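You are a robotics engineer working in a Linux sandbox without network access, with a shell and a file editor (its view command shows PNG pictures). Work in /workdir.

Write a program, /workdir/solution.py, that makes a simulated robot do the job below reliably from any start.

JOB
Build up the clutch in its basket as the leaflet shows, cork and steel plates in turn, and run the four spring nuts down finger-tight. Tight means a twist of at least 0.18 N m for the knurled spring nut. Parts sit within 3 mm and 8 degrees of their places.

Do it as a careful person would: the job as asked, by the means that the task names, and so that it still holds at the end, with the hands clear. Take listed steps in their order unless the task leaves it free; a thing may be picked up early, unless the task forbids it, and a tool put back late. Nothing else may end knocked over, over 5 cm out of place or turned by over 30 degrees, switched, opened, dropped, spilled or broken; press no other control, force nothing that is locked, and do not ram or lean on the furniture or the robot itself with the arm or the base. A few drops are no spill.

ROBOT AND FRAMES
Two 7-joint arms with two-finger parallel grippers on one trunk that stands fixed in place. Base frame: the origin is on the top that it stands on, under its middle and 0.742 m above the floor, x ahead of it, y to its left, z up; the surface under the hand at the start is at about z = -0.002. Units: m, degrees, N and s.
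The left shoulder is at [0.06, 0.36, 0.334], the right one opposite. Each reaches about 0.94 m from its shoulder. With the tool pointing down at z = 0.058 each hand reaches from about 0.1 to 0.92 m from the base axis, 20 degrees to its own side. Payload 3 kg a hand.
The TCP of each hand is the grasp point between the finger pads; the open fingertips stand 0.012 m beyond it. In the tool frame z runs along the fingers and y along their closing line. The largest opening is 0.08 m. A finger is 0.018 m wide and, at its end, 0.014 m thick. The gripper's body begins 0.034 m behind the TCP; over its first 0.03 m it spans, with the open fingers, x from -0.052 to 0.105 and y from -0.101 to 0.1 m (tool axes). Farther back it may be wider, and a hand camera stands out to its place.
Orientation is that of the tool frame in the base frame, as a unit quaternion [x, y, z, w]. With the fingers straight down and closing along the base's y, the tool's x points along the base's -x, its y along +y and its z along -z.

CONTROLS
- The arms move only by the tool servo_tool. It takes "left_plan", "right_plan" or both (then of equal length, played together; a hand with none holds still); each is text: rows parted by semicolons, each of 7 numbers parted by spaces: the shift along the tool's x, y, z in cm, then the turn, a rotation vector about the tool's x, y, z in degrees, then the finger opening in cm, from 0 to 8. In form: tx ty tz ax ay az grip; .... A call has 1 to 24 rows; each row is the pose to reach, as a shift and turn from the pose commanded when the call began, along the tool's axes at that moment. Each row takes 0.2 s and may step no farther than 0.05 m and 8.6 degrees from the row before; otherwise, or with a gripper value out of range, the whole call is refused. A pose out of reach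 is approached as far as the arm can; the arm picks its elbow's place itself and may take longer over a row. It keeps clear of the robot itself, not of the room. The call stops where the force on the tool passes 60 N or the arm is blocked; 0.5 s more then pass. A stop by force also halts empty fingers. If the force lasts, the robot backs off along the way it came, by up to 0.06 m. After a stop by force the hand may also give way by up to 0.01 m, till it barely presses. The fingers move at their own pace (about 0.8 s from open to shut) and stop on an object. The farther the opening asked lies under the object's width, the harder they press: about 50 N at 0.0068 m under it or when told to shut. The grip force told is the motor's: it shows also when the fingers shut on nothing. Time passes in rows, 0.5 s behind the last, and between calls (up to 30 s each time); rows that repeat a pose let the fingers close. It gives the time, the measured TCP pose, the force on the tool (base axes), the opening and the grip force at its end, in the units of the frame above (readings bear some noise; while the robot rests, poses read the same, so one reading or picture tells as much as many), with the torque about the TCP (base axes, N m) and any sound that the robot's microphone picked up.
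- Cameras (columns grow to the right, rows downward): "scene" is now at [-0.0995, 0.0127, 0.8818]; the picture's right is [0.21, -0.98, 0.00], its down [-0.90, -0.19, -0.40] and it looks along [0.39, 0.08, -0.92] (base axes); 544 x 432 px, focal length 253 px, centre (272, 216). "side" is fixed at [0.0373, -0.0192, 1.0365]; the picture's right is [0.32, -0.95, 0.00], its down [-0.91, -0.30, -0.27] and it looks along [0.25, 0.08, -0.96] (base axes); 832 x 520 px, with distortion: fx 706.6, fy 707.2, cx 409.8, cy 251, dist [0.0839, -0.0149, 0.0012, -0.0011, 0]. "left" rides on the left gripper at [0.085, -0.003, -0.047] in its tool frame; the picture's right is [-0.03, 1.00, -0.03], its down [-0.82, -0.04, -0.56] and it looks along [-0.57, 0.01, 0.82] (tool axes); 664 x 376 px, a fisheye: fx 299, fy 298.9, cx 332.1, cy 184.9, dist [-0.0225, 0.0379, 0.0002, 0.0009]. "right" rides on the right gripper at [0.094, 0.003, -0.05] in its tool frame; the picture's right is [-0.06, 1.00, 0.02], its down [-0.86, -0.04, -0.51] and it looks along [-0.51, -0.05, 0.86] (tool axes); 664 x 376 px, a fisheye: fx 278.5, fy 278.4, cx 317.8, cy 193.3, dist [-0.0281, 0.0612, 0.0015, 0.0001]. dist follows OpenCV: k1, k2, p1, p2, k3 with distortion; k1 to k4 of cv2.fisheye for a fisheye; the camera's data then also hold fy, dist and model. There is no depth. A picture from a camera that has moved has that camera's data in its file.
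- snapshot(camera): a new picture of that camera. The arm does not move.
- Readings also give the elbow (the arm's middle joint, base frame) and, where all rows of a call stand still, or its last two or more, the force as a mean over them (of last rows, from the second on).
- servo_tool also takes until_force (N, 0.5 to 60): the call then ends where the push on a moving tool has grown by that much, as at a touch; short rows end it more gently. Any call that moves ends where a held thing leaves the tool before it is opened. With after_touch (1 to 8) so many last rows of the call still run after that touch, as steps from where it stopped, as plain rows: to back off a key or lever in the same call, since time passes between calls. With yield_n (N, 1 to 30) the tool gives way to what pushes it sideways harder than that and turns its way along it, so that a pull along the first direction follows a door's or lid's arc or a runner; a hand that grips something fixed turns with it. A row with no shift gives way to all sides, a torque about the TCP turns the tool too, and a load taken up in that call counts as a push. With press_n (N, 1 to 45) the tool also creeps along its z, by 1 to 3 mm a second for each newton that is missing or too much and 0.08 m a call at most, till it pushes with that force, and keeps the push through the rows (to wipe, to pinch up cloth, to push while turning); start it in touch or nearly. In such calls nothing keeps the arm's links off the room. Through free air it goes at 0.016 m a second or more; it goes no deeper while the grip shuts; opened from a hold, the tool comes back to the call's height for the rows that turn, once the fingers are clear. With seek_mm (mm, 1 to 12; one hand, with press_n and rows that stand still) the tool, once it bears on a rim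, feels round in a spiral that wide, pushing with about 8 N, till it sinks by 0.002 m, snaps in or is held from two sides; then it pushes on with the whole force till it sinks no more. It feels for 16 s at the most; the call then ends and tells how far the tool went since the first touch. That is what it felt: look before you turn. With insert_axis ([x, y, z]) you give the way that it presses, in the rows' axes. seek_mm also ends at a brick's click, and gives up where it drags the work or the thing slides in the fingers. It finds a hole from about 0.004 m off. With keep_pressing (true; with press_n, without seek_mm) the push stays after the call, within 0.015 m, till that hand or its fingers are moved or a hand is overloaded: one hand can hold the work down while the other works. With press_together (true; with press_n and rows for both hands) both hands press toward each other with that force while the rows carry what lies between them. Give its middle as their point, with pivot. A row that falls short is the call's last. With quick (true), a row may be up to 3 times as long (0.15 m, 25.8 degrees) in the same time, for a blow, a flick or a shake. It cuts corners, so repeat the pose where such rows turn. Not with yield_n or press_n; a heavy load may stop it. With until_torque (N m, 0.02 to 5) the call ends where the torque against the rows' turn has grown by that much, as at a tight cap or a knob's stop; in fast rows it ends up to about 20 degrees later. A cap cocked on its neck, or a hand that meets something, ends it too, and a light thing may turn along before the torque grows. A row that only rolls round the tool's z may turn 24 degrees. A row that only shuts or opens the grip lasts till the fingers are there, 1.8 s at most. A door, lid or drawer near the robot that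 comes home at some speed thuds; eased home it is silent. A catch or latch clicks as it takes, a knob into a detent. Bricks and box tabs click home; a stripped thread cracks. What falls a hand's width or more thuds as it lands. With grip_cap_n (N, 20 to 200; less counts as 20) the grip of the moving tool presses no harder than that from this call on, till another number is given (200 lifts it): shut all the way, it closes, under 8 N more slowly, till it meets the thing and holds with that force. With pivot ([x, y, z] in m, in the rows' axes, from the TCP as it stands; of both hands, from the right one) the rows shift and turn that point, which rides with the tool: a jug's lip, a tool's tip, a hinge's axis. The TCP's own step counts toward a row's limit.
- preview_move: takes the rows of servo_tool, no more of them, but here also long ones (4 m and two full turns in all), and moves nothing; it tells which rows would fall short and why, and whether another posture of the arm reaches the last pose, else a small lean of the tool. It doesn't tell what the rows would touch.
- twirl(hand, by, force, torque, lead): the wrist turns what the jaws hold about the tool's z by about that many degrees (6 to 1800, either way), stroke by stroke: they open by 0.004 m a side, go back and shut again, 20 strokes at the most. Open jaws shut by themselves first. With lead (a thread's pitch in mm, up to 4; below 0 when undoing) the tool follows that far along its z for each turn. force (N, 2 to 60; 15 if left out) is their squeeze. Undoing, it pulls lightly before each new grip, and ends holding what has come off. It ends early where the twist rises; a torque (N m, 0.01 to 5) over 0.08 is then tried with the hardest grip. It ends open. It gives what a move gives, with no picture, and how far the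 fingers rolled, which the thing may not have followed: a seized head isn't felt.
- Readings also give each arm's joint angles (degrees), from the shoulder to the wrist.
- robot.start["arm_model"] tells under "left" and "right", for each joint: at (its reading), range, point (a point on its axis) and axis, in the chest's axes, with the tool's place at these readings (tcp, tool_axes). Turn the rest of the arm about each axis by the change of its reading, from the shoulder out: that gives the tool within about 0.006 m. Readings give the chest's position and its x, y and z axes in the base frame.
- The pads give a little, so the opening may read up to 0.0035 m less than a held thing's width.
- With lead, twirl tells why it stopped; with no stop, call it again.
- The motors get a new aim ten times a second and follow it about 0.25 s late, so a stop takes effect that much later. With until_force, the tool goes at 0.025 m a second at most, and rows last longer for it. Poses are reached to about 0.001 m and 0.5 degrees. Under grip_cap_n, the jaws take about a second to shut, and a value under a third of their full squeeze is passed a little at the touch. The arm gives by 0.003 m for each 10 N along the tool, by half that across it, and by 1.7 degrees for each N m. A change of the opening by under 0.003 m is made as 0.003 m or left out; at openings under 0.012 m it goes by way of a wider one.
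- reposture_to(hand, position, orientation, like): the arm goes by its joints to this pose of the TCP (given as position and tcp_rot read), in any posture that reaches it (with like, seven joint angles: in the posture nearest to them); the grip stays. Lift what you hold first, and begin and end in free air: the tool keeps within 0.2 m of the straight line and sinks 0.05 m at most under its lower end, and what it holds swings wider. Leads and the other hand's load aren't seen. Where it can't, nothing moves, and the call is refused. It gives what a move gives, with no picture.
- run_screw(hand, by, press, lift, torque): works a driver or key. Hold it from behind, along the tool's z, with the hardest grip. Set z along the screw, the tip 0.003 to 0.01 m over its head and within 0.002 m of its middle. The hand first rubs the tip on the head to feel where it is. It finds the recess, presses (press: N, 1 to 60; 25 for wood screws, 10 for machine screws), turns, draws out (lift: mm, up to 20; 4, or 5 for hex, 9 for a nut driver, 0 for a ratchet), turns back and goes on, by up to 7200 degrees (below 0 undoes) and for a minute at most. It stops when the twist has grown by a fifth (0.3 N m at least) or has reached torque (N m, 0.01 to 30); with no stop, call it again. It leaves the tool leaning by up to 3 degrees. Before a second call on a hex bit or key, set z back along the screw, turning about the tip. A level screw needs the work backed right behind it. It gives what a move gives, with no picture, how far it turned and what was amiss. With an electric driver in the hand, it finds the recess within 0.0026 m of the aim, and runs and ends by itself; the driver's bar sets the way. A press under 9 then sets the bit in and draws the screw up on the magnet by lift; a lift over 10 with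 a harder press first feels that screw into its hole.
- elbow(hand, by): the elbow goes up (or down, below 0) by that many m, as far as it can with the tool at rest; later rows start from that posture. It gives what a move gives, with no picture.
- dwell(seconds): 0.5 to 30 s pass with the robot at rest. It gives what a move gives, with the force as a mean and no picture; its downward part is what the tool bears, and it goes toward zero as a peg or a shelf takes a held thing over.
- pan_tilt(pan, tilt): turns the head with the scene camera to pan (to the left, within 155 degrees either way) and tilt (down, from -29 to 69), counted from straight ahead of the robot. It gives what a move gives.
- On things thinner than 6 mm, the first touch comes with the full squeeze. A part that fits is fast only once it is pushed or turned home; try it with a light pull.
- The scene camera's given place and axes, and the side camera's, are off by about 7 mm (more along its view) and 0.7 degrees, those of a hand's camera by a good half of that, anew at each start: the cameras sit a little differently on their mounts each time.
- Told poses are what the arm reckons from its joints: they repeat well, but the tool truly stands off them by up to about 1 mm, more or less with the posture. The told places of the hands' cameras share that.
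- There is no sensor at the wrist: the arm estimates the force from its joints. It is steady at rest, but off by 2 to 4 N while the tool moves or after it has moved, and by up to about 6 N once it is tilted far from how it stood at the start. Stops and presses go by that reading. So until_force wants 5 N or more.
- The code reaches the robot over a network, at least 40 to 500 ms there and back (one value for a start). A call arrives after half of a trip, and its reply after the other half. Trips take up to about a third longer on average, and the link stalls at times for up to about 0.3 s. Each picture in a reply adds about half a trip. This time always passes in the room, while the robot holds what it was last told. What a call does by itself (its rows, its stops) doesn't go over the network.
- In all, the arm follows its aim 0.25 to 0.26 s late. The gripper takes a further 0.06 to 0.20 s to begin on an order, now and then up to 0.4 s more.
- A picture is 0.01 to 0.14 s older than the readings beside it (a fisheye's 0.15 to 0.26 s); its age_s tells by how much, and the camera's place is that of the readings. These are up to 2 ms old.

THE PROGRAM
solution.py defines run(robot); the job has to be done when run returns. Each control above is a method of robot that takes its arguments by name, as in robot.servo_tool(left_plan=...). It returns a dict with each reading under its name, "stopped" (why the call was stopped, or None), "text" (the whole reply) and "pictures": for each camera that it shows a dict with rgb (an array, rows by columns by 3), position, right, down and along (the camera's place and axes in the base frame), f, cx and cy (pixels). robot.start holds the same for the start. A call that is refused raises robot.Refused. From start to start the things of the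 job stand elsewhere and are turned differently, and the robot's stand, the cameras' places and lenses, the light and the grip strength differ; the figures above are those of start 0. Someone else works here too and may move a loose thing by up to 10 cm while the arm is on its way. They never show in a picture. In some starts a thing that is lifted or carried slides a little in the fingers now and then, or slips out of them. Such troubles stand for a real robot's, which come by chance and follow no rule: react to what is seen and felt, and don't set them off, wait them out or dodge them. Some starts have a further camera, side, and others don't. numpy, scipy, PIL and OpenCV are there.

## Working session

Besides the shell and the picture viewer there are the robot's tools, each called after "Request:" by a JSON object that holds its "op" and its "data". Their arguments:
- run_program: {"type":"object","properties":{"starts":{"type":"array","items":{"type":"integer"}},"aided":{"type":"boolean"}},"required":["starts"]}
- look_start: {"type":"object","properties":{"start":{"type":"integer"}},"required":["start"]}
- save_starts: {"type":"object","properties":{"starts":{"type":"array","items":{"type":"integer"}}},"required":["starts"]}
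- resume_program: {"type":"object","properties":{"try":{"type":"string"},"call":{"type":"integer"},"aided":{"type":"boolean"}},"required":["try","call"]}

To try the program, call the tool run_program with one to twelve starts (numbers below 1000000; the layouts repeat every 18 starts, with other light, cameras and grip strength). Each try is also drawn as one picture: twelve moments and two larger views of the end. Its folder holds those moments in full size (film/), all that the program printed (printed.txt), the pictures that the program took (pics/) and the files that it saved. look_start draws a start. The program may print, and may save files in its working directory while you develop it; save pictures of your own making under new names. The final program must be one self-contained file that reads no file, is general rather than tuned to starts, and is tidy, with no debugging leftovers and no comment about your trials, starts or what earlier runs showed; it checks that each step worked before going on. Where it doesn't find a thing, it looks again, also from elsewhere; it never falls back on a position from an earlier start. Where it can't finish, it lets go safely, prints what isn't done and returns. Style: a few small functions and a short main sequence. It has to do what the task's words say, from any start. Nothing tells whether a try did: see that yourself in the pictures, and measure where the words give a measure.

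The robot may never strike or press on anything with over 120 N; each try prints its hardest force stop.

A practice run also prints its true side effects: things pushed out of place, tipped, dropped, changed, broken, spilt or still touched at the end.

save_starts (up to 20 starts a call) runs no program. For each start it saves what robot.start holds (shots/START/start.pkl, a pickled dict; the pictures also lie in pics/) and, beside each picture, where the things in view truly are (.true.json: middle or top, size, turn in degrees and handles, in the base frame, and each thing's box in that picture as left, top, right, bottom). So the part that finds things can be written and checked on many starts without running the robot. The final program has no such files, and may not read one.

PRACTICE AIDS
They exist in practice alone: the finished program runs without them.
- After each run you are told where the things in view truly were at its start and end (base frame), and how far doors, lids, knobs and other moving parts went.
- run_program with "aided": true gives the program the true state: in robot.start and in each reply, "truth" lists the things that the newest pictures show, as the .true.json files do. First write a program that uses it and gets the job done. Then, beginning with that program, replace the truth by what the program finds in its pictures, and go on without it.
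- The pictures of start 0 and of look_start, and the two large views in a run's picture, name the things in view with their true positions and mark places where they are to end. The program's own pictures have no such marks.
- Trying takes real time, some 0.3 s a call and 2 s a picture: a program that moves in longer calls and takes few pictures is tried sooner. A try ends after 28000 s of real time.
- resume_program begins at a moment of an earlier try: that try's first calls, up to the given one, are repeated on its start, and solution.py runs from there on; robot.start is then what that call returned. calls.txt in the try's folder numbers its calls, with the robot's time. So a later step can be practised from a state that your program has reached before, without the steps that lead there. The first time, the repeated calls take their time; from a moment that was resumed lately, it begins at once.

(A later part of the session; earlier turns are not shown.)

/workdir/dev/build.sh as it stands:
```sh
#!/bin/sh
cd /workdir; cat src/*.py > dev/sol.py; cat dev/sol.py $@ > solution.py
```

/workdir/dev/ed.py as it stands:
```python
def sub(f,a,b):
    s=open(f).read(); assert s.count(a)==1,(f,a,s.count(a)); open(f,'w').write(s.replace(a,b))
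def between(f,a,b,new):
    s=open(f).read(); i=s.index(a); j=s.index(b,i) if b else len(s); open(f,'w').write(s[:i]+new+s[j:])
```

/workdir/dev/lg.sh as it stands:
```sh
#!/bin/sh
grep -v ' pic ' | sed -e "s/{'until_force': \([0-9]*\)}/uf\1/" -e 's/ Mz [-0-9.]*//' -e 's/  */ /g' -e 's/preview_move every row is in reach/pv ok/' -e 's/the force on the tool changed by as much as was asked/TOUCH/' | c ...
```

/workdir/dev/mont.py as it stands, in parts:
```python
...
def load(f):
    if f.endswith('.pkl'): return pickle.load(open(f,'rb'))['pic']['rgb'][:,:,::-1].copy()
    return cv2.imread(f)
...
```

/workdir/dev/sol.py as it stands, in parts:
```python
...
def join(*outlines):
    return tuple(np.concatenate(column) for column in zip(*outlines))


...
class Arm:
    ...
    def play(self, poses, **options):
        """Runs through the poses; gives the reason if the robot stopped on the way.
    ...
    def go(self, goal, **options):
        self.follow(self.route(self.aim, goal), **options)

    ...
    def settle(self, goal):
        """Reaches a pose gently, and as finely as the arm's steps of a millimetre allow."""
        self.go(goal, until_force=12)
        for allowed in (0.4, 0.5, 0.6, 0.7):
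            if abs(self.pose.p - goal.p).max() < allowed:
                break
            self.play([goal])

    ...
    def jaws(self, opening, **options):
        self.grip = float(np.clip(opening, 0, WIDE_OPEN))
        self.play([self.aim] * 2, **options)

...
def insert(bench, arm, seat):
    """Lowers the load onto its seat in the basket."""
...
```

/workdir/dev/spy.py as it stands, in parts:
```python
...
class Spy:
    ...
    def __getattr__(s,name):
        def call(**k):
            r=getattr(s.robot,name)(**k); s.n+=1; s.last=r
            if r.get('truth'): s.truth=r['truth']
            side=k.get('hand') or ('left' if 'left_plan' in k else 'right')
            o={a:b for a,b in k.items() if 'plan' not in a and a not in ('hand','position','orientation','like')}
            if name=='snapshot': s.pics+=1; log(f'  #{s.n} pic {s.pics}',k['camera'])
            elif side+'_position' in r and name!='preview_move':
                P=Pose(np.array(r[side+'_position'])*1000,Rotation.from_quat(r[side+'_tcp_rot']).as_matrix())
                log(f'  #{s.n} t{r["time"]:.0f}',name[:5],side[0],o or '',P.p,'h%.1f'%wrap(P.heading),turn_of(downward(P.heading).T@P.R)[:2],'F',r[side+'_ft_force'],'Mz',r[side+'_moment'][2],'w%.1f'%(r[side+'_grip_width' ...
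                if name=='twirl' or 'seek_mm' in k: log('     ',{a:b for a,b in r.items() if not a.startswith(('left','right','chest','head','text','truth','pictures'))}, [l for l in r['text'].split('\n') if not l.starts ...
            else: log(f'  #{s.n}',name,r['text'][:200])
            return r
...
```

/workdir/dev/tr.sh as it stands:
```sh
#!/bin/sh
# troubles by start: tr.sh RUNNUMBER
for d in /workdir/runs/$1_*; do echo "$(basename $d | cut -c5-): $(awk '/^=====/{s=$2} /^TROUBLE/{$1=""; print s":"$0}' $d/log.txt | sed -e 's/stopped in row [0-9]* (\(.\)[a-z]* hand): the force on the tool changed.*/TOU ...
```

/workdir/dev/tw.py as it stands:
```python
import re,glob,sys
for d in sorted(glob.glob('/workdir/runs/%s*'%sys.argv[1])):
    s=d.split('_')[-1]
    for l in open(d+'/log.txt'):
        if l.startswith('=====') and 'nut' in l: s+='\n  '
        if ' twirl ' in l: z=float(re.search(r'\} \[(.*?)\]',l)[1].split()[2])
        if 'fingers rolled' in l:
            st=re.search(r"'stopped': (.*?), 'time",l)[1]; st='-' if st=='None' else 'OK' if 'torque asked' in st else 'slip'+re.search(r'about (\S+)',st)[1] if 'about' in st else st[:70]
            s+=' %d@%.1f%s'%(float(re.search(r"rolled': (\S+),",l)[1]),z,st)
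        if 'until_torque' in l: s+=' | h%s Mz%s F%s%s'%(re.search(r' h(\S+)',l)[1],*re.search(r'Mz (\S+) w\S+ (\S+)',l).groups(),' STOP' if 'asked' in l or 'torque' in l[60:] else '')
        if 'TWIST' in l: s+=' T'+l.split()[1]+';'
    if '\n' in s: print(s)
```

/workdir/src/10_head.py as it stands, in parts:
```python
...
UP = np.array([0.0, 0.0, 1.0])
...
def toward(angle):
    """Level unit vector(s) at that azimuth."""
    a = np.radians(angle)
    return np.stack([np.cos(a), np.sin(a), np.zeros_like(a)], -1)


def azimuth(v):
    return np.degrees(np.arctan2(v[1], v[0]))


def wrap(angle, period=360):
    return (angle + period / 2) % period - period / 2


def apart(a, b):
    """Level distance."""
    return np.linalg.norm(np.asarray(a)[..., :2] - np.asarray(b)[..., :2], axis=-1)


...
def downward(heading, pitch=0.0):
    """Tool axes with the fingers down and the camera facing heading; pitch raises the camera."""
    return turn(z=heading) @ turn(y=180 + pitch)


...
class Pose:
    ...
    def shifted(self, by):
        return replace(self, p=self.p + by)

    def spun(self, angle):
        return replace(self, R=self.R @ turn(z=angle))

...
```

```bash
cd /workdir
for s in 9 3 5; do grep -m1 -B1 " twirl " runs/023_start$s/log.txt | sh dev/lg.sh 150; done; python3 - <<'E'
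import pickle
s=pickle.load(open('shots/0/start.pkl','rb'))
for side in ('left','right'): print(side,[j['range'] for j in s['arm_model'][side]['joints']] if 'joints' in s['arm_model'][side] else s['arm_model'][side].keys())
E
cat > dev/test9.py <<'E'

def run(robot):
    robot=Spy(robot)
    arm=min((Arm(robot,s) for s in ('left','right')),key=lambda a:a.pose.p[2]); home=arm.pose; w=arm.opening
    def nut():
        robot.snapshot(camera=arm.side)
        return [t for t in robot.truth if 'nut' in t['name'] and apart(np.array(t['centre'])*1000,home.p)<5][0]
    st=dict(y=nut()['yaw'],tot=0,z=0)
    def M(): return arm.torque
    def stroke(cap,by,step,**k):
        nonlocal home
        arm.grip=w+8; a=wrap(arm.aim.heading-home.heading); a=a-360*(a>10)
        arm.play([replace(arm.aim,p=home.p).spun(x) for x in np.linspace(0,a,int(abs(a)/20)+2)[1:]]); m0=M()
        arm.jaws(0,grip_cap_n=cap); m1=M(); h=arm.pose.heading; F=robot.last[arm.side+'_grip_force']; w1=arm.opening
        s=arm.play([home.spun(x).shifted(-x/360*UP*(step>10)) for x in np.arange(step,by+.1,step)],**k)
        t=nut(); d=(st['y']-t['yaw']+20)%360-20; st['y']=t['yaw']; st['tot']+=d; home=home.shifted(-d/360*UP)
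        print(f"F{F:.0f} st{step} {list(k.values()) or ''} hand{(h-arm.pose.heading+20)%360-20:.0f} nut{d:.0f} tot{st['tot']:.0f} z{arm.pose.p[2]:.1f} w{w1:.1f}/{arm.opening:.1f} M{m0} {m1} {M()} Fz{robot.last[arm.side+'_ft_force'][2]}",'STOP' if s else '')
        return d
    arm.jaws(w+8)
    for thr in (.1,.15,.2,.3):
        r=[]
        for step in (2,2,15,15):
            r.append(int(bool(arm.play([home.spun(x*step) for x in range(1,11)],until_torque=thr))))
            a=wrap(arm.aim.heading-home.heading); arm.play([replace(arm.aim,p=home.p).spun(x) for x in np.linspace(0,a,9)[1:]])
        print('air',thr,r)
    for i in range(20):
        if stroke(20,180,20)<150: break
    for cap in (20,26,33,200):
        for step in (20,20,2,2): stroke(cap,40,step)
    for thr in (.2,.3,.4,.5,.7):
        for _ in range(2): stroke(200,40,2,until_torque=thr)
    arm.jaws(w+8)
E
sh dev/build.sh dev/spy.py dev/test9.py
```

```text
 GRIP nut [277 25 75] t0 s20.0 w15.2 [ 0.11 -0.02 16.34] h81.3 ax[ 0.16 -0.01] s1.008
 #587 t1110 twirl l {'by': 1800, 'lead': 1.0, 'force': 60, 'torque': 0.3} [276.2 25.6 80.9] h68.9 [-0.06 -0.32] F [-0.6, 0.1, 2.2] w25.2 0.0 [ -16 23 
 GRIP nut [298 67 78] t0 s20.0 w16.1 [-0.07 -0.21 16.85] h-93.8 ax[-0.16 0. ] s1.082
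 #816 t1617 twirl l {'by': 1800, 'lead': 1.0, 'force': 60, 'torque': 0.3} [298.4 67.4 87.7] h119.6 [-0.02 -0.26] F [-0.2, -0.3, -1.6] w26.8 0.1 [ 7 6 
 GRIP nut [321 -17 73] t0 s20.0 w15.3 [ 0.1 -0.14 16.11] h96.4 ax[ 0.03 -0.32] s1.009
 #923 t1608 twirl r {'by': 1800, 'lead': 1.0, 'force': 60, 'torque': 0.3} [320.9 -16.6 79.7] h-90.5 [0.65 0.32] F [1.4, -1.2, 0.7] w25.5 0.0 [102 18 -
left dict_keys(['at', 'range', 'point', 'axis', 'slides', 'tcp', 'tool_axes'])
right dict_keys(['at', 'range', 'point', 'axis', 'slides', 'tcp', 'tool_axes'])
```

Request:
{"op": "resume_program", "data": {"try": "023_start9", "call": 586, "aided": true}}

```text
start 9: the program crashed; ended at 1133 s after 38 calls; force stops 0; side effects: cl nut0 is still touched; picture: runs/024_start9/film.png
truly, at the start (base frame, m): cork-lined plate middle [0.31, 0.205, 0.02], turned -83.0 degrees; toothed steel plate middle [0.294, -0.287, 0.02], turned -88.0 degrees; cork-lined plate middle [0.289, 0.335, 0.02], turned -97.0 degrees; toothed steel plate middle [0.445, -0.294, 0.02], turned -92.0 degrees; cork-lined plate middle [0.442, 0.339, 0.02], turned -85.0 degrees; pressure plate middle [0.446, 0.191, 0.027], turned -90.0 degrees; brass thrust button middle [0.224, -0.113, 0.01], turned 33.0 degrees; clutch spring middle [0.474, 0.052, 0.01], turned 160.0 degrees; clutch spring middle [0.257, -0.035, 0.01], turned -63.0 degrees; clutch spring middle [0.175, -0.187, 0.01], turned 97.0 degrees; clutch spring middle [0.2, -0.009, 0.01], turned 127.0 degrees; knurled spring nut middle [0.169, -0.056, 0.005], turned -5.0 degrees; knurled spring nut middle [0.429, -0.114, 0.02], turned 123.0 degrees; knurled spring nut middle [0.53, -0.205, 0.005], turned -106.0 degrees;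 knurled spring nut middle [0.171, -0.151, 0.005], turned 1.0 degrees; clutch pack leaflet middle [0.631, 0.018, 0.124], turned -91.0 degrees
truly, at the end (base frame, m): cork-lined plate middle [0.305, 0.025, 0.028], turned 178.0 degrees; toothed steel plate middle [0.304, 0.025, 0.031], turned -92.0 degrees; cork-lined plate middle [0.305, 0.025, 0.033], turned -46.0 degrees; toothed steel plate middle [0.304, 0.025, 0.036], turned -61.0 degrees; cork-lined plate middle [0.305, 0.025, 0.038], turned -136.0 degrees; pressure plate middle [0.305, 0.026, 0.048], turned -91.0 degrees; brass thrust button middle [0.304, 0.026, 0.056], turned 77.0 degrees; clutch spring middle [0.304, -0.003, 0.054], turned -141.0 degrees; clutch spring middle [0.276, 0.026, 0.054], turned -20.0 degrees; clutch spring middle [0.305, 0.053, 0.054], turned 126.0 degrees; clutch spring middle [0.332, 0.024, 0.054], turned 51.0 degrees; knurled spring nut middle [0.277, 0.025, 0.074], turned -95.0 degrees; knurled spring nut middle [0.429, -0.114, 0.02], turned 123.0 degrees; knurled spring nut middle [0.53, -0.205, 0.005], turned -106.0 degrees; knurled spring nut middle [0.171, -0.151, 0.005], turned 1.0 degrees; clutch pack leaflet middle [0.631, 0.018, 0.124], turned -91.0 degrees
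air 0.1 [0, 0, 1, 0]
air 0.15 [0, 0, 0, 1]
air 0.2 [0, 1, 0, 0]
air 0.3 [0, 0, 0, 0]
Traceback (most recent call last):
  File "solution.py", line 1458, in run
    if stroke(20,180,20)<150: break
       ~~~~~~^^^^^^^^^^^
  File "solution.py", line 1448, in stroke
    print(f"F{F:.0f} st{step} {list(k.values()) or ''} hand{(h-arm.pose.heading+20)%360-20:.0f} nut{d:.0f} tot{st['tot']:.0f} z{arm.pose.p[2]:.1f} w{w1:.1f}/{arm.opening:.1f} M{m0} {m1} {M()} Fz{robot.last[arm.side+'_ft_force'][2]}",'STOP' if s else '')
                                                                                                                                                                                                   ~~~~~~~~~~^^^^^^^^^^^^^^^^^^^^^^
KeyError: 'left_ft_force'
```

```bash
cd /workdir; python3 - <<'E'
import sys; sys.path.insert(0,'dev')
from ed import *
f='dev/test9.py'
sub(f,"        t=nut(); d=","        Fz=robot.last[arm.side+'_ft_force'][2]; t=nut(); d=")
sub(f,"Fz{robot.last[arm.side+'_ft_force'][2]}","Fz{Fz}")
sub(f,"for thr in (.1,.15,.2,.3):","for thr in ():")
E
sh dev/build.sh dev/spy.py dev/test9.py
```

```text
(no output)
```

Request:
{"op": "resume_program", "data": {"try": "023_start9", "call": 586, "aided": true}}

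```text
start 9: the program ran to its end; ended at 1300 s after 155 calls; force stops 0; side effects: the hand isn't clear of cl button; picture: runs/025_start9/film.png
truly, at the start (base frame, m): cork-lined plate middle [0.31, 0.205, 0.02], turned -83.0 degrees; toothed steel plate middle [0.294, -0.287, 0.02], turned -88.0 degrees; cork-lined plate middle [0.289, 0.335, 0.02], turned -97.0 degrees; toothed steel plate middle [0.445, -0.294, 0.02], turned -92.0 degrees; cork-lined plate middle [0.442, 0.339, 0.02], turned -85.0 degrees; pressure plate middle [0.446, 0.191, 0.027], turned -90.0 degrees; brass thrust button middle [0.224, -0.113, 0.01], turned 33.0 degrees; clutch spring middle [0.474, 0.052, 0.01], turned 160.0 degrees; clutch spring middle [0.257, -0.035, 0.01], turned -63.0 degrees; clutch spring middle [0.175, -0.187, 0.01], turned 97.0 degrees; clutch spring middle [0.2, -0.009, 0.01], turned 127.0 degrees; knurled spring nut middle [0.169, -0.056, 0.005], turned -5.0 degrees; knurled spring nut middle [0.429, -0.114, 0.02], turned 123.0 degrees; knurled spring nut middle [0.53, -0.205, 0.005], turned -106.0 degrees; knurled spring nut middle [0.171, -0.151, 0.005], turned 1.0 degrees; clutch pack leaflet middle [0.631, 0.018, 0.124], turned -91.0 degrees
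truly, at the end (base frame, m): cork-lined plate middle [0.305, 0.025, 0.033], turned -46.0 degrees; toothed steel plate middle [0.304, 0.025, 0.036], turned -61.0 degrees; cork-lined plate middle [0.305, 0.024, 0.038], turned -137.0 degrees; pressure plate middle [0.305, 0.025, 0.048], turned -92.0 degrees; brass thrust button middle [0.304, 0.025, 0.055], turned 76.0 degrees; clutch spring middle [0.304, -0.004, 0.054], turned -142.0 degrees; clutch spring middle [0.276, 0.025, 0.054], turned -23.0 degrees; clutch spring middle [0.305, 0.052, 0.054], turned 125.0 degrees; clutch spring middle [0.332, 0.024, 0.054], turned 50.0 degrees; knurled spring nut middle [0.277, 0.025, 0.069], turned -174.0 degrees; knurled spring nut middle [0.429, -0.114, 0.02], turned 123.0 degrees; knurled spring nut middle [0.53, -0.205, 0.005], turned -106.0 degrees; knurled spring nut middle [0.171, -0.151, 0.005], turned 1.0 degrees; clutch pack leaflet middle [0.631, 0.018, 0.124], turned -91.0 degrees
M-0.13 -0.03 -0.06 Fz2.6 
F19 st20  hand180 nut179 tot884 z83.8 w15.9/15.9 M-0.05 -0.03 0.08 Fz3.0 
F19 st20  hand180 nut175 tot1059 z83.0 w15.9/15.9 M0.1 0.12 -0.09 Fz2.7 
F19 st20  hand180 nut150 tot1209 z82.5 w15.5/15.5 M0.1 0.11 -0.02 Fz1.7 
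F19 st20  hand180 nut178 tot1387 z82.2 w15.5/15.5 M-0.03 0.05 -0.08 Fz1.6 
F19 st20  hand181 nut177 tot1564 z81.3 w15.9/15.9 M-0.01 0.06 0.03 Fz2.7 
F20 st20  hand180 nut176 tot1740 z81.4 w15.9/15.9 M-0.04 -0.14 -0.11 Fz3.2 
F19 st20  hand180 nut174 tot1914 z80.6 w15.9/15.9 M0.09 0.09 -0.09 Fz3.1 
F19 st20  hand180 nut122 tot2036 z80.6 w15.9/15.5 M-0.02 0.05 0.02 Fz1.5 
F20 st20  hand40 nut2 tot2038 z80.3 w15.5/15.9 M-0.01 -0.05 0.01 Fz2.1 
F19 st20  hand40 nut1 tot2039 z80.7 w15.5/15.9 M0.08 0.14 0.01 Fz2.1 
F19 st2  hand40 nut0 tot2039 z80.4 w15.5/15.9 M-0.02 -0.04 0.03 Fz1.3 
F19 st2  hand40 nut0 tot2039 z80.2 w15.5/15.9 M0.06 0.07 -0.17 Fz3.1 
F24 st20  hand40 nut2 tot2041 z80.7 w15.5/15.9 M0.06 0.08 0.0 Fz2.0 
F24 st20  hand40 nut2 tot2043 z80.7 w15.5/15.9 M-0.07 -0.09 0.13 Fz5.4 
F24 st2  hand40 nut1 tot2044 z80.2 w15.5/15.5 M-0.05 -0.08 0.11 Fz2.2 
F25 st2  hand40 nut0 tot2044 z80.2 w15.5/15.5 M0.0 0.02 0.03 Fz2.8 
F33 st20  hand40 nut4 tot2048 z80.7 w15.5/15.5 M0.01 -0.04 -0.09 Fz2.0 
F34 st20  hand40 nut1 tot2049 z80.6 w15.5/15.5 M-0.01 -0.01 0.16 Fz2.2 
F32 st2  hand40 nut1 tot2050 z80.4 w15.5/15.5 M-0.05 0.01 0.09 Fz3.1 
F33 st2  hand40 nut0 tot2050 z80.1 w15.5/15.5 M0.03 0.01 0.08 Fz2.4 
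F33 st20  hand40 nut1 tot2051 z80.0 w15.5/15.5 M0.02 0.09 0.07 Fz2.6 
F33 st20  hand40 nut0 tot2051 z80.9 w15.5/15.5 M-0.04 -0.09 0.15 Fz4.6 
F33 st2  hand40 nut0 tot2051 z80.1 w15.5/15.5 M0.04 0.01 0.13 Fz2.8 
F33 st2  hand39 nut1 tot2052 z80.6 w15.5/15.5 M-0.11 -0.18 -0.14 Fz2.2 
F33 st2 [0.2] hand6 nut0 tot2052 z80.4 w15.5/15.5 M-0.05 -0.1 -0.13 Fz2.0 STOP
F33 st2 [0.2] hand5 nut0 tot2052 z80.2 w15.5/15.5 M-0.02 -0.04 -0.07 Fz3.7 STOP
F33 st2 [0.3] hand40 nut1 tot2053 z80.3 w15.5/15.5 M0.16 0.1 0.01 Fz3.6 
F33 st2 [0.3] hand39 nut1 tot2054 z80.7 w15.5/15.5 M0.08 0.04 0.16 Fz2.7 
F32 st2 [0.4] hand39 nut1 tot2055 z80.1 w15.5/15.5 M0.04 0.05 0.28 Fz2.9 
F33 st2 [0.4] hand40 nut0 tot2055 z80.7 w15.5/15.5 M0.01 0.04 0.09 Fz3.5 
F33 st2 [0.5] hand40 nut1 tot2056 z80.1 w15.5/15.5 M0.09 0.17 0.15 Fz2.7 
F33 st2 [0.5] hand40 nut1 tot2057 z80.5 w15.5/15.5 M-0.06 0.05 0.12 Fz1.9 
F33 st2 [0.7] hand40 nut0 tot2057 z80.3 w15.5/15.5 M0.04 -0.01 0.15 Fz2.7 
F33 st2 [0.7] hand40 nut1 tot2058 z80.3 w15.5/15.5 M0.05 0.05 0.06 Fz2.5
```

```bash
cd /workdir; python3 - <<'E'
import sys; sys.path.insert(0,'dev')
from ed import *
f='dev/test9.py'
between(f,'        print(f"F','    arm.jaws(w+8)\n    for thr in ()','''        return d,bool(s)
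''')
sub(f,"(-x/360*UP*(step>10))","(-x/360*UP*(cap==20))")
between(f,'    for i in range(20)',None,'''    for i in range(20):
        if stroke(20,180,20)[0]<140: break
    def series(n,*a,**k):
        try: r=[stroke(*a,**k) for _ in range(n)]
        except Trouble as e: print(a,k,str(e)[:200]); return
        print(a,k,' '.join('%d%s'%(d,'S'*s) for d,s in r),st['tot'])
    for thr in (.1,.15,.2,.25): series(5,21,12,2,until_torque=thr)
    for thr in (.2,.25,.3): series(5,200,12,2,until_torque=thr)
    series(5,200,168,24)
    series(5,200,168,24,until_torque=.35)
    series(5,200,175,25,quick=True)
    series(5,200,180,45,quick=True)
    series(5,200,180,60,quick=True,until_torque=.5)
    arm.jaws(w+8); home=home.shifted(-2*UP)
    series(5,200,168,24)
    arm.jaws(w+8)
''')
E
sh dev/build.sh dev/spy.py dev/test9.py
```

```text
(no output)
```

Request:
{"op": "resume_program", "data": {"try": "023_start9", "call": 586, "aided": true}}

```text
start 9: the program ran to its end; ended at 1372 s after 243 calls; force stops 0; side effects: cl button is still touched; picture: runs/026_start9/film.png
truly, at the start (base frame, m): cork-lined plate middle [0.31, 0.205, 0.02], turned -83.0 degrees; toothed steel plate middle [0.294, -0.287, 0.02], turned -88.0 degrees; cork-lined plate middle [0.289, 0.335, 0.02], turned -97.0 degrees; toothed steel plate middle [0.445, -0.294, 0.02], turned -92.0 degrees; cork-lined plate middle [0.442, 0.339, 0.02], turned -85.0 degrees; pressure plate middle [0.446, 0.191, 0.027], turned -90.0 degrees; brass thrust button middle [0.224, -0.113, 0.01], turned 33.0 degrees; clutch spring middle [0.474, 0.052, 0.01], turned 160.0 degrees; clutch spring middle [0.257, -0.035, 0.01], turned -63.0 degrees; clutch spring middle [0.175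, -0.187, 0.01], turned 97.0 degrees; clutch spring middle [0.2, -0.009, 0.01], turned 127.0 degrees; knurled spring nut middle [0.169, -0.056, 0.005], turned -5.0 degrees; knurled spring nut middle [0.429, -0.114, 0.02], turned 123.0 degrees; knurled spring nut middle [0.53, -0.205, 0.005], turned -106.0 degrees; knurled spring nut middle [0.171, -0.151, 0.005], turned 1.0 degrees; clutch pack leaflet middle [0.631, 0.018, 0.124], turned -91.0 degrees
truly, at the end (base frame, m): cork-lined plate middle [0.305, 0.025, 0.028], turned 178.0 degrees; cork-lined plate middle [0.305, 0.025, 0.033], turned -46.0 degrees; toothed steel plate middle [0.304, 0.025, 0.036], turned -61.0 degrees; cork-lined plate middle [0.305, 0.024, 0.038], turned -137.0 degrees; pressure plate middle [0.305, 0.025, 0.048], turned -92.0 degrees; brass thrust button middle [0.304, 0.025, 0.055], turned 81.0 degrees; clutch spring middle [0.304, -0.004, 0.054], turned -141.0 degrees; clutch spring middle [0.277, 0.025, 0.054], turned -23.0 degrees; clutch spring middle [0.305, 0.052, 0.054], turned 125.0 degrees; clutch spring middle [0.332, 0.024, 0.054], turned 50.0 degrees; knurled spring nut middle [0.277, 0.025, 0.069], turned -168.0 degrees; knurled spring nut middle [0.429, -0.114, 0.02], turned 123.0 degrees; knurled spring nut middle [0.53, -0.205, 0.005], turned -106.0 degrees; knurled spring nut middle [0.171, -0.151, 0.005], turned 1.0 degrees; clutch pack leaflet middle [0.631, 0.018, 0.124], turned -91.0 degrees
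(21, 12, 2) {'until_torque': 0.1} -2S 0S 0 0S 0S 2035.0
(21, 12, 2) {'until_torque': 0.15} 0S 1 0S 0S 0S 2036.0
(21, 12, 2) {'until_torque': 0.2} 0 0S 0S 0 0S 2036.0
(21, 12, 2) {'until_torque': 0.25} 0 0S 1 0S 0 2037.0
(200, 12, 2) {'until_torque': 0.2} 0S 0S 0S 0S 1S 2038.0
(200, 12, 2) {'until_torque': 0.25} 1S 0 0 0 -9S 2030.0
(200, 12, 2) {'until_torque': 0.3} 7 2S 0S 1 0 2040.0
(200, 168, 24) {} row 1 steps farther than a row can; nothing moved
(200, 168, 24) {'until_torque': 0.35} row 1 steps farther than a row can; nothing moved
(200, 175, 25) {'quick': True} 1 0 1 0 1 2052.0
(200, 180, 45) {'quick': True} row 1 steps farther than a row can; nothing moved
(200, 180, 60) {'quick': True, 'until_torque': 0.5} row 1 steps farther than a row can; nothing moved
(200, 168, 24) {} row 1 steps farther than a row can; nothing moved
```

```bash
cd /workdir; python3 - <<'E'
import sys; sys.path.insert(0,'dev')
from ed import *
f='dev/test9.py'
sub(f,"        arm.grip=w+8; a=","        arm.jaws(w+8); a=")
between(f,'    def series',None,'''    def series(n,*a,**k):
        r=[stroke(*a,**k) for _ in range(n)]
        print(a,k,' '.join('%d%s'%(d,'S'*s) for d,s in r),st['tot'])
    series(2,21,60,20); base=st['y']; rows=[]
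    def ang(): return wrap(base-nut()['yaw'])
    def recentre():
        arm.jaws(w+8); a=wrap(arm.aim.heading-home.heading); arm.play([replace(arm.aim,p=home.p).spun(x) for x in np.linspace(0,a,int(abs(a)/8)+2)[1:]])
    for rep in range(4):
        recentre(); arm.jaws(0,grip_cap_n=200)
        for _ in range(4):
            a=ang()
            if a<-35: break
            arm.play([arm.aim.spun(x) for x in np.linspace(0,-45-a,20)])
        recentre()
        for i in range(18):
            arm.jaws(0); arm.play([arm.aim.spun(x) for x in (2,4,6)]); m,h=M(),arm.pose.heading; arm.jaws(w+8)
            rows.append((m-M(),wrap(h-arm.pose.heading),ang()))
    rows=np.array(rows)
    for lo in range(-48,60,8):
        r=rows[(rows[:,2]>=lo)&(rows[:,2]<lo+8)]
        if len(r): print(len(r),r.mean(0),r[:,0].std().round(2))
    recentre(); series(4,200,60,20); print('end',ang())
    arm.jaws(w+8)
''')
E
sh dev/build.sh dev/spy.py dev/test9.py
```

```text
(no output)
```

Request:
{"op": "resume_program", "data": {"try": "023_start3", "call": 815, "aided": true}}

```text
start 3: the program ran to its end; ended at 2103 s after 421 calls; force stops 0; side effects: the hand isn't clear of cl button; picture: runs/027_start3/film.png
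truly, at the start (base frame, m): cork-lined plate middle [0.267, 0.243, 0.018], turned -79.0 degrees; toothed steel plate middle [0.28, -0.247, 0.017], turned -86.0 degrees; cork-lined plate middle [0.25, 0.388, 0.018], turned -79.0 degrees; toothed steel plate middle [0.438, -0.235, 0.017], turned -79.0 degrees; cork-lined plate middle [0.387, 0.389, 0.018], turned -86.0 degrees; pressure plate middle [0.422, 0.231, 0.025], turned -76.0 degrees; brass thrust button middle [0.418, -0.017, 0.008], turned -113.0 degrees; clutch spring middle [0.283, -0.11, 0.024], turned 62.0 degrees; clutch spring middle [0.201, -0.172, 0.008], turned -70.0 degrees; clutch spring middle [0.394, 0.099, 0.008], turned -134.0 degrees; clutch spring middle [0.525, -0.228, 0.008], turned 40.0 degrees; knurled spring nut middle [0.21, -0.003, 0.003], turned -122.0 degrees; knurled spring nut middle [0.466, -0.1, 0.019], turned -23.0 degrees; knurled spring nut middle [0.485, -0.31, 0.003], turned -115.0 degrees; knurled spring nut middle [0.346, 0.034, 0.003], turned -63.0 degrees; clutch pack leaflet middle [0.61, 0.054, 0.134], turned -87.0 degrees
truly, at the end (base frame, m): cork-lined plate middle [0.268, 0.065, 0.028], turned -176.0 degrees; toothed steel plate middle [0.269, 0.065, 0.03], turned -118.0 degrees; cork-lined plate middle [0.269, 0.066, 0.033], turned 94.0 degrees; toothed steel plate middle [0.269, 0.066, 0.036], turned -116.0 degrees; cork-lined plate middle [0.268, 0.066, 0.038], turned -131.0 degrees; pressure plate middle [0.269, 0.066, 0.049], turned -176.0 degrees; brass thrust button middle [0.268, 0.066, 0.057], turned -153.0 degrees; clutch spring middle [0.239, 0.064, 0.055], turned 80.0 degrees; clutch spring middle [0.267, 0.096, 0.055], turned -81.0 degrees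; clutch spring middle [0.298, 0.068, 0.055], turned -144.0 degrees; clutch spring middle [0.271, 0.036, 0.055], turned 29.0 degrees; knurled spring nut middle [0.21, -0.003, 0.003], turned -122.0 degrees; knurled spring nut middle [0.466, -0.1, 0.019], turned -23.0 degrees; knurled spring nut middle [0.485, -0.31, 0.003], turned -115.0 degrees; knurled spring nut middle [0.299, 0.067, 0.072], turned -29.0 degrees; clutch pack leaflet middle [0.61, 0.054, 0.134], turned -87.0 degrees
(21, 60, 20) {} 1 1 2173.0
4 [  0.06   0.1  -35.75] 0.03
6 [  0.09   0.14 -28.5 ] 0.01
4 [  0.08   0.1  -20.75] 0.07
8 [  0.08   0.08 -12.12] 0.04
4 [ 0.13  0.45 -3.5 ] 0.06
5 [0.14 0.09 3.2 ] 0.04
7 [ 0.16  0.3  11.14] 0.05
6 [ 0.2   0.21 19.17] 0.04
6 [ 0.17  0.43 27.17] 0.06
6 [ 0.18  0.35 35.  ] 0.04
6 [ 0.18  0.59 43.33] 0.05
6 [ 0.19  0.27 51.  ] 0.08
4 [ 0.21  0.38 58.  ] 0.06
(200, 60, 20) {} 87 16 2 1 2279.0
end 106.0
```

```bash
cd /workdir; sed -i 's/for rep in range(4)/for rep in range(3)/' dev/test9.py; sh dev/build.sh dev/spy.py dev/test9.py
```

```text
(no output)
```

Request:
{"op": "resume_program", "data": {"try": "023_start9", "call": 586, "aided": true}}

```text
start 9: the program ran to its end; ended at 1454 s after 336 calls; force stops 0; side effects: the hand isn't clear of cl button; picture: runs/028_start9/film.png
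truly, at the start (base frame, m): cork-lined plate middle [0.31, 0.205, 0.02], turned -83.0 degrees; toothed steel plate middle [0.294, -0.287, 0.02], turned -88.0 degrees; cork-lined plate middle [0.289, 0.335, 0.02], turned -97.0 degrees; toothed steel plate middle [0.445, -0.294, 0.02], turned -92.0 degrees; cork-lined plate middle [0.442, 0.339, 0.02], turned -85.0 degrees; pressure plate middle [0.446, 0.191, 0.027], turned -90.0 degrees; brass thrust button middle [0.224, -0.113, 0.01], turned 33.0 degrees; clutch spring middle [0.474, 0.052, 0.01], turned 160.0 degrees; clutch spring middle [0.257, -0.035, 0.01], turned -63.0 degrees; clutch spring middle [0.175, -0.187, 0.01], turned 97.0 degrees; clutch spring middle [0.2, -0.009, 0.01], turned 127.0 degrees; knurled spring nut middle [0.169, -0.056, 0.005], turned -5.0 degrees; knurled spring nut middle [0.429, -0.114, 0.02], turned 123.0 degrees; knurled spring nut middle [0.53, -0.205, 0.005], turned -106.0 degrees; knurled spring nut middle [0.171, -0.151, 0.005], turned 1.0 degrees; clutch pack leaflet middle [0.631, 0.018, 0.124], turned -91.0 degrees
truly, at the end (base frame, m): cork-lined plate middle [0.305, 0.025, 0.033], turned -46.0 degrees; toothed steel plate middle [0.304, 0.025, 0.036], turned -61.0 degrees; cork-lined plate middle [0.305, 0.024, 0.038], turned -137.0 degrees; pressure plate middle [0.305, 0.024, 0.048], turned -92.0 degrees; brass thrust button middle [0.304, 0.025, 0.055], turned 76.0 degrees; clutch spring middle [0.304, -0.004, 0.054], turned -142.0 degrees; clutch spring middle [0.277, 0.025, 0.054], turned -24.0 degrees; clutch spring middle [0.305, 0.052, 0.054], turned 125.0 degrees; clutch spring middle [0.332, 0.024, 0.054], turned 50.0 degrees; knurled spring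 nut middle [0.277, 0.025, 0.069], turned -165.0 degrees; knurled spring nut middle [0.429, -0.114, 0.02], turned 123.0 degrees; knurled spring nut middle [0.53, -0.205, 0.005], turned -106.0 degrees; knurled spring nut middle [0.171, -0.151, 0.005], turned 1.0 degrees; clutch pack leaflet middle [0.631, 0.018, 0.124], turned -91.0 degrees
(21, 60, 20) {} 0 0 2039.0
4 [  0.04   0.02 -37.  ] 0.02
5 [  0.07   0.11 -28.2 ] 0.04
3 [  0.08   0.16 -20.33] 0.02
6 [  0.08   0.13 -12.17] 0.02
6 [ 0.11  0.16 -3.  ] 0.06
30 [0.12 0.17 4.17] 0.05
(200, 60, 20) {} 9 1 0 0 2049.0
end 10.0
```

```bash
cd /workdir; python3 - <<'E'
import sys; sys.path.insert(0,'dev')
from ed import *
f='dev/test9.py'
between(f,'    for rep in range',None,'''    series(3,200,60,20); recentre(); print('plain',ang(),home.heading)
    centre=np.array([304.5,25,0]); out=toward(azimuth(home.p-centre)); R=downward(azimuth(out)-90); tang=np.cross(out,UP)
    def Fv(): return robot.last[arm.side+'_ft_force']
    def thumb(P,opening,off,n=2):
        a=Pose(home.p+off*out-6*tang,R); r=[]
        arm.go(arm.aim.shifted(25*UP)); arm.jaws(opening); arm.go(a.shifted(25*UP)); arm.settle(a)
        for _ in range(n):
            s=arm.play([a]*10+[a.shifted(x*tang) for x in range(1,13)],press_n=P,insert_axis=(-out@R).tolist())
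            f,d,o=Fv(),(arm.pose.p-a.p)@np.array([out,tang,UP]).T,arm.opening
            arm.go(a.shifted(12*tang)); arm.go(a); r.append(ang())
        print('thumb',P,opening,r,f,d,o,s)
    for P in (25,35,45): thumb(P,80,8.4-40+3)
    thumb(45,0,8.4+14+3)
    arm.go(arm.aim.shifted(25*UP)); arm.jaws(12); arm.go(home.shifted(25*UP)); arm.settle(home.shifted(10*UP))
    for _ in range(2):
        a=home.shifted(10*UP); s=arm.play([a]*10+[a.spun(x) for x in range(5,61,5)],press_n=45); f,d=Fv(),arm.pose.p-a.p
        arm.go(a.spun(60)); arm.go(a); print('top',ang(),f,d,s)
    arm.go(arm.aim.shifted(45*UP))
''')
E
sh dev/build.sh dev/spy.py dev/test9.py
```

```text
(no output)
```

Request:
{"op": "resume_program", "data": {"try": "023_start9", "call": 586, "aided": true}}

```text
start 9: the program crashed; ended at 1198 s after 101 calls; force stops 0; side effects: cl nut0 is still touched; picture: runs/029_start9/film.png
truly, at the start (base frame, m): cork-lined plate middle [0.31, 0.205, 0.02], turned -83.0 degrees; toothed steel plate middle [0.294, -0.287, 0.02], turned -88.0 degrees; cork-lined plate middle [0.289, 0.335, 0.02], turned -97.0 degrees; toothed steel plate middle [0.445, -0.294, 0.02], turned -92.0 degrees; cork-lined plate middle [0.442, 0.339, 0.02], turned -85.0 degrees; pressure plate middle [0.446, 0.191, 0.027], turned -90.0 degrees; brass thrust button middle [0.224, -0.113, 0.01], turned 33.0 degrees; clutch spring middle [0.474, 0.052, 0.01], turned 160.0 degrees; clutch spring middle [0.257, -0.035, 0.01], turned -63.0 degrees; clutch spring middle [0.175, -0.187, 0.01], turned 97.0 degrees; clutch spring middle [0.2, -0.009, 0.01], turned 127.0 degrees; knurled spring nut middle [0.169, -0.056, 0.005], turned -5.0 degrees; knurled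 spring nut middle [0.429, -0.114, 0.02], turned 123.0 degrees; knurled spring nut middle [0.53, -0.205, 0.005], turned -106.0 degrees; knurled spring nut middle [0.171, -0.151, 0.005], turned 1.0 degrees; clutch pack leaflet middle [0.631, 0.018, 0.124], turned -91.0 degrees
truly, at the end (base frame, m): cork-lined plate middle [0.305, 0.025, 0.028], turned 178.0 degrees; cork-lined plate middle [0.305, 0.025, 0.033], turned -46.0 degrees; toothed steel plate middle [0.304, 0.025, 0.036], turned -61.0 degrees; cork-lined plate middle [0.305, 0.025, 0.038], turned -136.0 degrees; pressure plate middle [0.305, 0.025, 0.048], turned -91.0 degrees; brass thrust button middle [0.304, 0.026, 0.055], turned 77.0 degrees; clutch spring middle [0.304, -0.004, 0.054], turned -141.0 degrees; clutch spring middle [0.277, 0.026, 0.054], turned -20.0 degrees; clutch spring middle [0.305, 0.052, 0.054], turned 126.0 degrees; clutch spring middle [0.332, 0.024, 0.054], turned 51.0 degrees; knurled spring nut middle [0.277, 0.025, 0.069], turned -165.0 degrees; knurled spring nut middle [0.429, -0.114, 0.02], turned 123.0 degrees; knurled spring nut middle [0.53, -0.205, 0.005], turned -106.0 degrees; knurled spring nut middle [0.171, -0.151, 0.005], turned 1.0 degrees; clutch pack leaflet middle [0.631, 0.018, 0.124], turned -91.0 degrees
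(21, 60, 20) {} 0 1 2040.0
(200, 60, 20) {} 8 1 0 2049.0
plain 9.0 -99.81661885924953
Traceback (most recent call last):
  File "solution.py", line 1476, in run
    for P in (25,35,45): thumb(P,80,8.4-40+3)
                         ~~~~~^^^^^^^^^^^^^^^
  File "solution.py", line 1474, in thumb
    arm.go(a.shifted(12*tang)); arm.go(a); r.append(ang())
                                ~~~~~~^^^
  File "solution.py", line 820, in go
    self.follow(self.route(self.aim, goal), **options)
    ~~~~~~~~~~~^^^^^^^^^^^^^^^^^^^^^^^^^^^^^^^^^^^^^^^
  File "solution.py", line 1428, in follow
    try: _follow(s,poses,**k)
         ~~~~~~~^^^^^^^^^^^^^
  File "solution.py", line 817, in follow
    raise OutOfReach(f"the {self.side} hand fell short")
<run_path>.OutOfReach: the left hand fell short
```

```bash
cd /workdir; tail -9 runs/029_start9/log.txt | sh dev/lg.sh 260
```

```text
 #94 t1187 servo l [305.2 18.6 106.2] h89.0 [ 0.08 -0.08] F [0.7, 0.3, 1.9] w79.9 0.1 [ 17 7 35 152 -12 22 -208] 
 #95 t1188 servo l uf12 [304.6 19.2 80.6] h89.4 [ 0.08 -0.24] F [0.0, 0.0, 3.6] w79.9 0.1 [ 20 13 30 152 -21 19 -201] 
 #96 t1189 servo l [304.7 19.3 80.7] h89.4 [ 0.08 -0.08] F [-0.2, -0.3, 3.6] w79.9 0.1 [ 20 13 30 152 -21 19 -201] 
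 #97 t1190 servo l [306. 19.5 80.5] h89.4 [ 0.08 -0.08] F [-0.2, 0.0, 3.3] w79.9 0.2 [ 20 13 30 151 -21 19 -202] 
 #98 t1191 servo l [305.3 18.5 80.5] h89.2 [ 0.08 -0.24] F [0.9, 1.0, 3.1] w79.9 0.0 [ 20 13 30 151 -21 19 -201] 
 #99 t1196 servo l {'press_n': 25, 'insert_axis': [2.9821630150380147e-16, -0.9999999999999999, -3.6516230004328974e-32]} [308.8 25.8 79.5] h89.6 [-0.65 0.49] F [-23.5, -16.2, 4.4] w79.9 0.1 [ 18 13 32 152 -19 18 -204] 
 #100 t1197 servo l [308.9 32.8 80. ] h88.7 [ 0.08 -0.08] F [-14.8, -11.2, 1.0] w79.9 0.7 [ 18 12 31 153 -20 18 -204] 
 #101 t1198 servo l [308.6 25.6 79.5] h88.1 [ 0.07 -0.57] F [-9.8, 5.4, 2.5] w79.9 0.2 [ 19 13 31 152 -22 19 -203] 
SHORT left [305.21 18.99 80.41] h89.2 ax[0. 0.] s1.000
```

```bash
cd /workdir; python3 - <<'E'
import sys; sys.path.insert(0,'dev')
from ed import *
f='dev/test9.py'
sub(f,"arm.go(a.shifted(12*tang)); arm.go(a); r","arm.play([arm.aim.shifted(x*out) for x in (6,12)]); arm.aim=arm.pose; arm.go(a); r")
sub(f,"arm.go(a.spun(60)); arm.go(a);","arm.play([arm.aim.shifted(x*UP) for x in (10,20)]); arm.aim=arm.pose; arm.go(a);")
E
sh dev/build.sh dev/spy.py dev/test9.py
```

```text
(no output)
```

Request:
{"op": "resume_program", "data": {"try": "023_start9", "call": 586, "aided": true}}

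```text
start 9: the program crashed; ended at 1265 s after 143 calls; force stops 0; side effects: cl nut0 is still touched; picture: runs/030_start9/film.png
truly, at the start (base frame, m): cork-lined plate middle [0.31, 0.205, 0.02], turned -83.0 degrees; toothed steel plate middle [0.294, -0.287, 0.02], turned -88.0 degrees; cork-lined plate middle [0.289, 0.335, 0.02], turned -97.0 degrees; toothed steel plate middle [0.445, -0.294, 0.02], turned -92.0 degrees; cork-lined plate middle [0.442, 0.339, 0.02], turned -85.0 degrees; pressure plate middle [0.446, 0.191, 0.027], turned -90.0 degrees; brass thrust button middle [0.224, -0.113, 0.01], turned 33.0 degrees; clutch spring middle [0.474, 0.052, 0.01], turned 160.0 degrees; clutch spring middle [0.257, -0.035, 0.01], turned -63.0 degrees; clutch spring middle [0.175, -0.187, 0.01], turned 97.0 degrees; clutch spring middle [0.2, -0.009, 0.01], turned 127.0 degrees; knurled spring nut middle [0.169, -0.056, 0.005], turned -5.0 degrees; knurled spring nut middle [0.429, -0.114, 0.02], turned 123.0 degrees; knurled spring nut middle [0.53, -0.205, 0.005], turned -106.0 degrees; knurled spring nut middle [0.171, -0.151, 0.005], turned 1.0 degrees; clutch pack leaflet middle [0.631, 0.018, 0.124], turned -91.0 degrees
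truly, at the end (base frame, m): cork-lined plate middle [0.304, 0.025, 0.028], turned 178.0 degrees; cork-lined plate middle [0.305, 0.025, 0.033], turned -46.0 degrees; cork-lined plate middle [0.305, 0.025, 0.038], turned -136.0 degrees; pressure plate middle [0.305, 0.025, 0.048], turned -92.0 degrees; brass thrust button middle [0.304, 0.026, 0.055], turned 77.0 degrees; clutch spring middle [0.304, -0.004, 0.054], turned -141.0 degrees; clutch spring middle [0.277, 0.025, 0.054], turned -21.0 degrees; clutch spring middle [0.305, 0.052, 0.054], turned 126.0 degrees; clutch spring middle [0.332, 0.024, 0.054], turned 51.0 degrees; knurled spring nut middle [0.277, 0.025, 0.069], turned -169.0 degrees; knurled spring nut middle [0.429, -0.114, 0.02], turned 123.0 degrees; knurled spring nut middle [0.53, -0.205, 0.005], turned -106.0 degrees; knurled spring nut middle [0.171, -0.151, 0.005], turned 1.0 degrees; clutch pack leaflet middle [0.631, 0.018, 0.124], turned -91.0 degrees
(21, 60, 20) {} 0 0 2039.0
(200, 60, 20) {} 9 1 0 2049.0
plain 10.0 -99.81661885924953
thumb 25 80 [10.0, 10.0] [-25.6, -14.9, 2.4] [-3.69  6.66 -0.31] 79.9 None
thumb 35 80 [11.0, 11.0] [-35.1, -19.5, 3.1] [-3.82  4.97 -1.11] 79.9 None
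thumb 45 80 [12.0, 13.0] [-45.0, -26.7, 4.7] [-3.83  4.37 -0.61] 80.3 None
Traceback (most recent call last):
  File "solution.py", line 1477, in run
    thumb(45,0,8.4+14+3)
    ~~~~~^^^^^^^^^^^^^^^
  File "solution.py", line 1474, in thumb
    arm.play([arm.aim.shifted(x*out) for x in (6,12)]); arm.aim=arm.pose; arm.go(a); r.append(ang())
                                                                          ~~~~~~^^^
  File "solution.py", line 820, in go
    self.follow(self.route(self.aim, goal), **options)
    ~~~~~~~~~~~^^^^^^^^^^^^^^^^^^^^^^^^^^^^^^^^^^^^^^^
  File "solution.py", line 1428, in follow
    try: _follow(s,poses,**k)
         ~~~~~~~^^^^^^^^^^^^^
  File "solution.py", line 817, in follow
    raise OutOfReach(f"the {self.side} hand fell short")
<run_path>.OutOfReach: the left hand fell short
```

```bash
cd /workdir; grep -B1 -A1 press_n runs/030_start9/log.txt | grep servo | sed -e 's/, .insert_axis.*\]}//' -e 's/  */ /g' | cut -c1-150; tail -3 runs/030_start9/log.txt | cut -c1-170
```

```text
 #96 t1189 servo l [305.5 19.1 80.6] h89.2 [0.08 0.08] F [0.3, -0.8, 3.4] Mz 0.08 w79.9 0.1 [ 21 12 29 152 -20 18 -202] 
 #97 t1194 servo l {'press_n': 25 [308.9 25.7 79.7] h89.8 [-0.57 -0.24] F [-25.8, -16.3, 4.3] Mz 0.53 w79.9 0.2 [ 20 12 30 152 -18 19 -204] 
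 #98 t1195 servo l [306.3 31.4 80.1] h89.4 [-0. -0.32] F [1.7, -0.5, 3.0] Mz -0.06 w79.9 0.0 [ 20 12 30 153 -19 18 -204] 
 #101 t1201 servo l {'press_n': 25 [309. 25.6 80.1] h89.6 [-0.57 0.41] F [-25.6, -14.9, 2.4] Mz 0.67 w79.9 0.3 [ 19 12 31 152 -18 18 -204] 
 #102 t1202 servo l [306.3 31.5 80.5] h89.2 [0. 0.32] F [1.1, -1.0, 1.3] Mz 0.07 w79.9 0.0 [ 19 12 30 153 -19 17 -204] 
 #109 t1209 servo l [305.7 18.8 80.8] h89.1 [0. 0.16] F [0.7, 1.6, 2.2] Mz -0.01 w79.9 0.0 [ 19 13 31 152 -21 18 -202] 
 #110 t1214 servo l {'press_n': 35 [308.8 24.6 79.7] h89.8 [-0.65 0.16] F [-33.4, -20.4, 4.5] Mz 0.85 w79.9 0.3 [ 17 13 32 152 -19 19 -203] 
 #111 t1215 servo l [308.6 31.1 80.4] h89.4 [0. 0.] F [-1.0, -2.8, 2.8] Mz 0.13 w79.9 0.1 [ 17 12 31 153 -20 18 -203] 
 #114 t1221 servo l {'press_n': 35 [309.1 23.9 79.3] h89.8 [-0.65 0.16] F [-35.1, -19.5, 3.1] Mz 0.96 w79.9 0.4 [ 17 13 32 152 -20 19 -203] 
 #115 t1222 servo l [308.5 30.9 80.3] h89.4 [0. 0.16] F [-2.1, -2.8, 1.1] Mz 0.16 w79.9 0.0 [ 17 12 32 153 -21 18 -203] 
 #122 t1228 servo l [305.6 18.8 80.4] h89.1 [-0. 0.] F [1.5, 0.0, 3.5] Mz 0.08 w79.9 0.0 [ 17 13 32 151 -22 19 -201] 
 #123 t1234 servo l {'press_n': 45 [309.2 22.1 79.3] h90.4 [-0.89 -0.08] F [-46.5, -25.7, 5.7] Mz 1.32 w80.3 0.3 [ 16 14 33 151 -21 19 -202] 
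 #124 t1235 servo l [308.8 29.2 79.6] h89.6 [-0.16 -0.16] F [-13.6, -8.7, 2.4] Mz 0.33 w79.9 0.1 [ 16 13 33 152 -22 19 -202] 
 #127 t1241 servo l {'press_n': 45 [309.1 23.3 79.8] h89.8 [-0.81 0.33] F [-45.0, -26.7, 4.7] Mz 1.11 w80.3 0.4 [ 15 13 34 152 -21 19 -202] 
 #128 t1242 servo l [308.8 29.8 80.5] h89.2 [0. 0.32] F [-13.6, -10.0, 1.9] Mz 0.23 w79.9 0.2 [ 15 12 34 153 -22 18 -202] 
 #136 t1250 servo l [251.5 19.8 80.8] h89.0 [0.08 0.24] F [1.2, -0.4, 2.3] Mz 0.02 w0.0 25.4 [ 18 10 38 157 -22 16 -195] 
 #137 t1255 servo l {'press_n': 45 [256.9 20.3 80.6] h87.5 [-0.64 0.5 ] F [-47.2, -33.1, 6.0] Mz -0.18 w0.0 25.5 [ 16 10 39 156 -21 16 -198] 
 #138 t1256 servo l [255.7 28.7 80.2] h88.5 [0. 0.32] F [-11.7, -9.7, 3.4] Mz -0.16 w0.0 25.6 [ 16 9 38 158 -21 16 -197] 
 #141 t1263 servo l {'press_n': 45 [256.9 23.1 80.4] h87.9 [-0.56 0.42] F [-44.2, -27.7, 4.5] Mz -0.19 w0.0 25.3 [ 15 10 39 157 -21 16 -198] 
 #142 t1264 servo l [255.5 29.6 80.1] h88.9 [-0.16 0.33] F [-11.0, -12.8, 2.1] Mz -0.13 w0.0 25.5 [ 15 9 39 158 -21 16 -197] 
  #142 t1264 servo l  [255.5  29.6  80.1] h88.9 [-0.16  0.33] F [-11.0, -12.8, 2.1] Mz -0.13 w0.0 25.5 [  15    9   39  158  -21   16 -197]  
  #143 t1265 servo l  [255.2  23.8  80.1] h89.9 [ 0.24 -0.41] F [0.8, 2.5, 3.0] Mz -0.01 w0.0 25.8 [  17   10   38  157  -23   17 -193]  
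SHORT left [251.22  19.77  80.41] h89.2 ax[0. 0.] s1.000
```

```bash
cd /workdir; python3 - <<'E'
import sys; sys.path.insert(0,'dev')
from ed import *
f='dev/test9.py'
between(f,'    def thumb',None,'''    def rel(v):
        s=np.array(v)@R/10; arm.call(robot.servo_tool,**{arm.side+'_plan':'; '.join('%.4f %.4f %.4f 0 0 0 8'%tuple(s*k) for k in (.33,.67,1))})
    for depth in (10,16):
        arm.jaws(0); arm.play([arm.aim.spun(-x) for x in range(5,76,5)]); recentre()
        a=Pose(home.p+(8.4-40+3)*out-7*tang,R)
        arm.go(arm.aim.shifted(25*UP)); arm.jaws(80); arm.go(a.shifted(25*UP)); arm.settle(a)
        rel(-depth*out); r=[]
        for i in range(14):
            r.append((Fv()[0],Fv()[1],M(),(arm.pose.p-a.p)@tang,ang())); rel(1.3*tang)
        print(np.array(r).T); rel(depth*out); arm.aim=arm.pose
        arm.go(arm.aim.shifted(25*UP)); arm.jaws(w+8); arm.go(home.shifted(25*UP)); arm.settle(home); series(2,200,60,20); recentre(); print(ang())
    arm.go(arm.aim.shifted(45*UP))
''')
E
sh dev/build.sh dev/spy.py dev/test9.py
```

```text
(no output)
```

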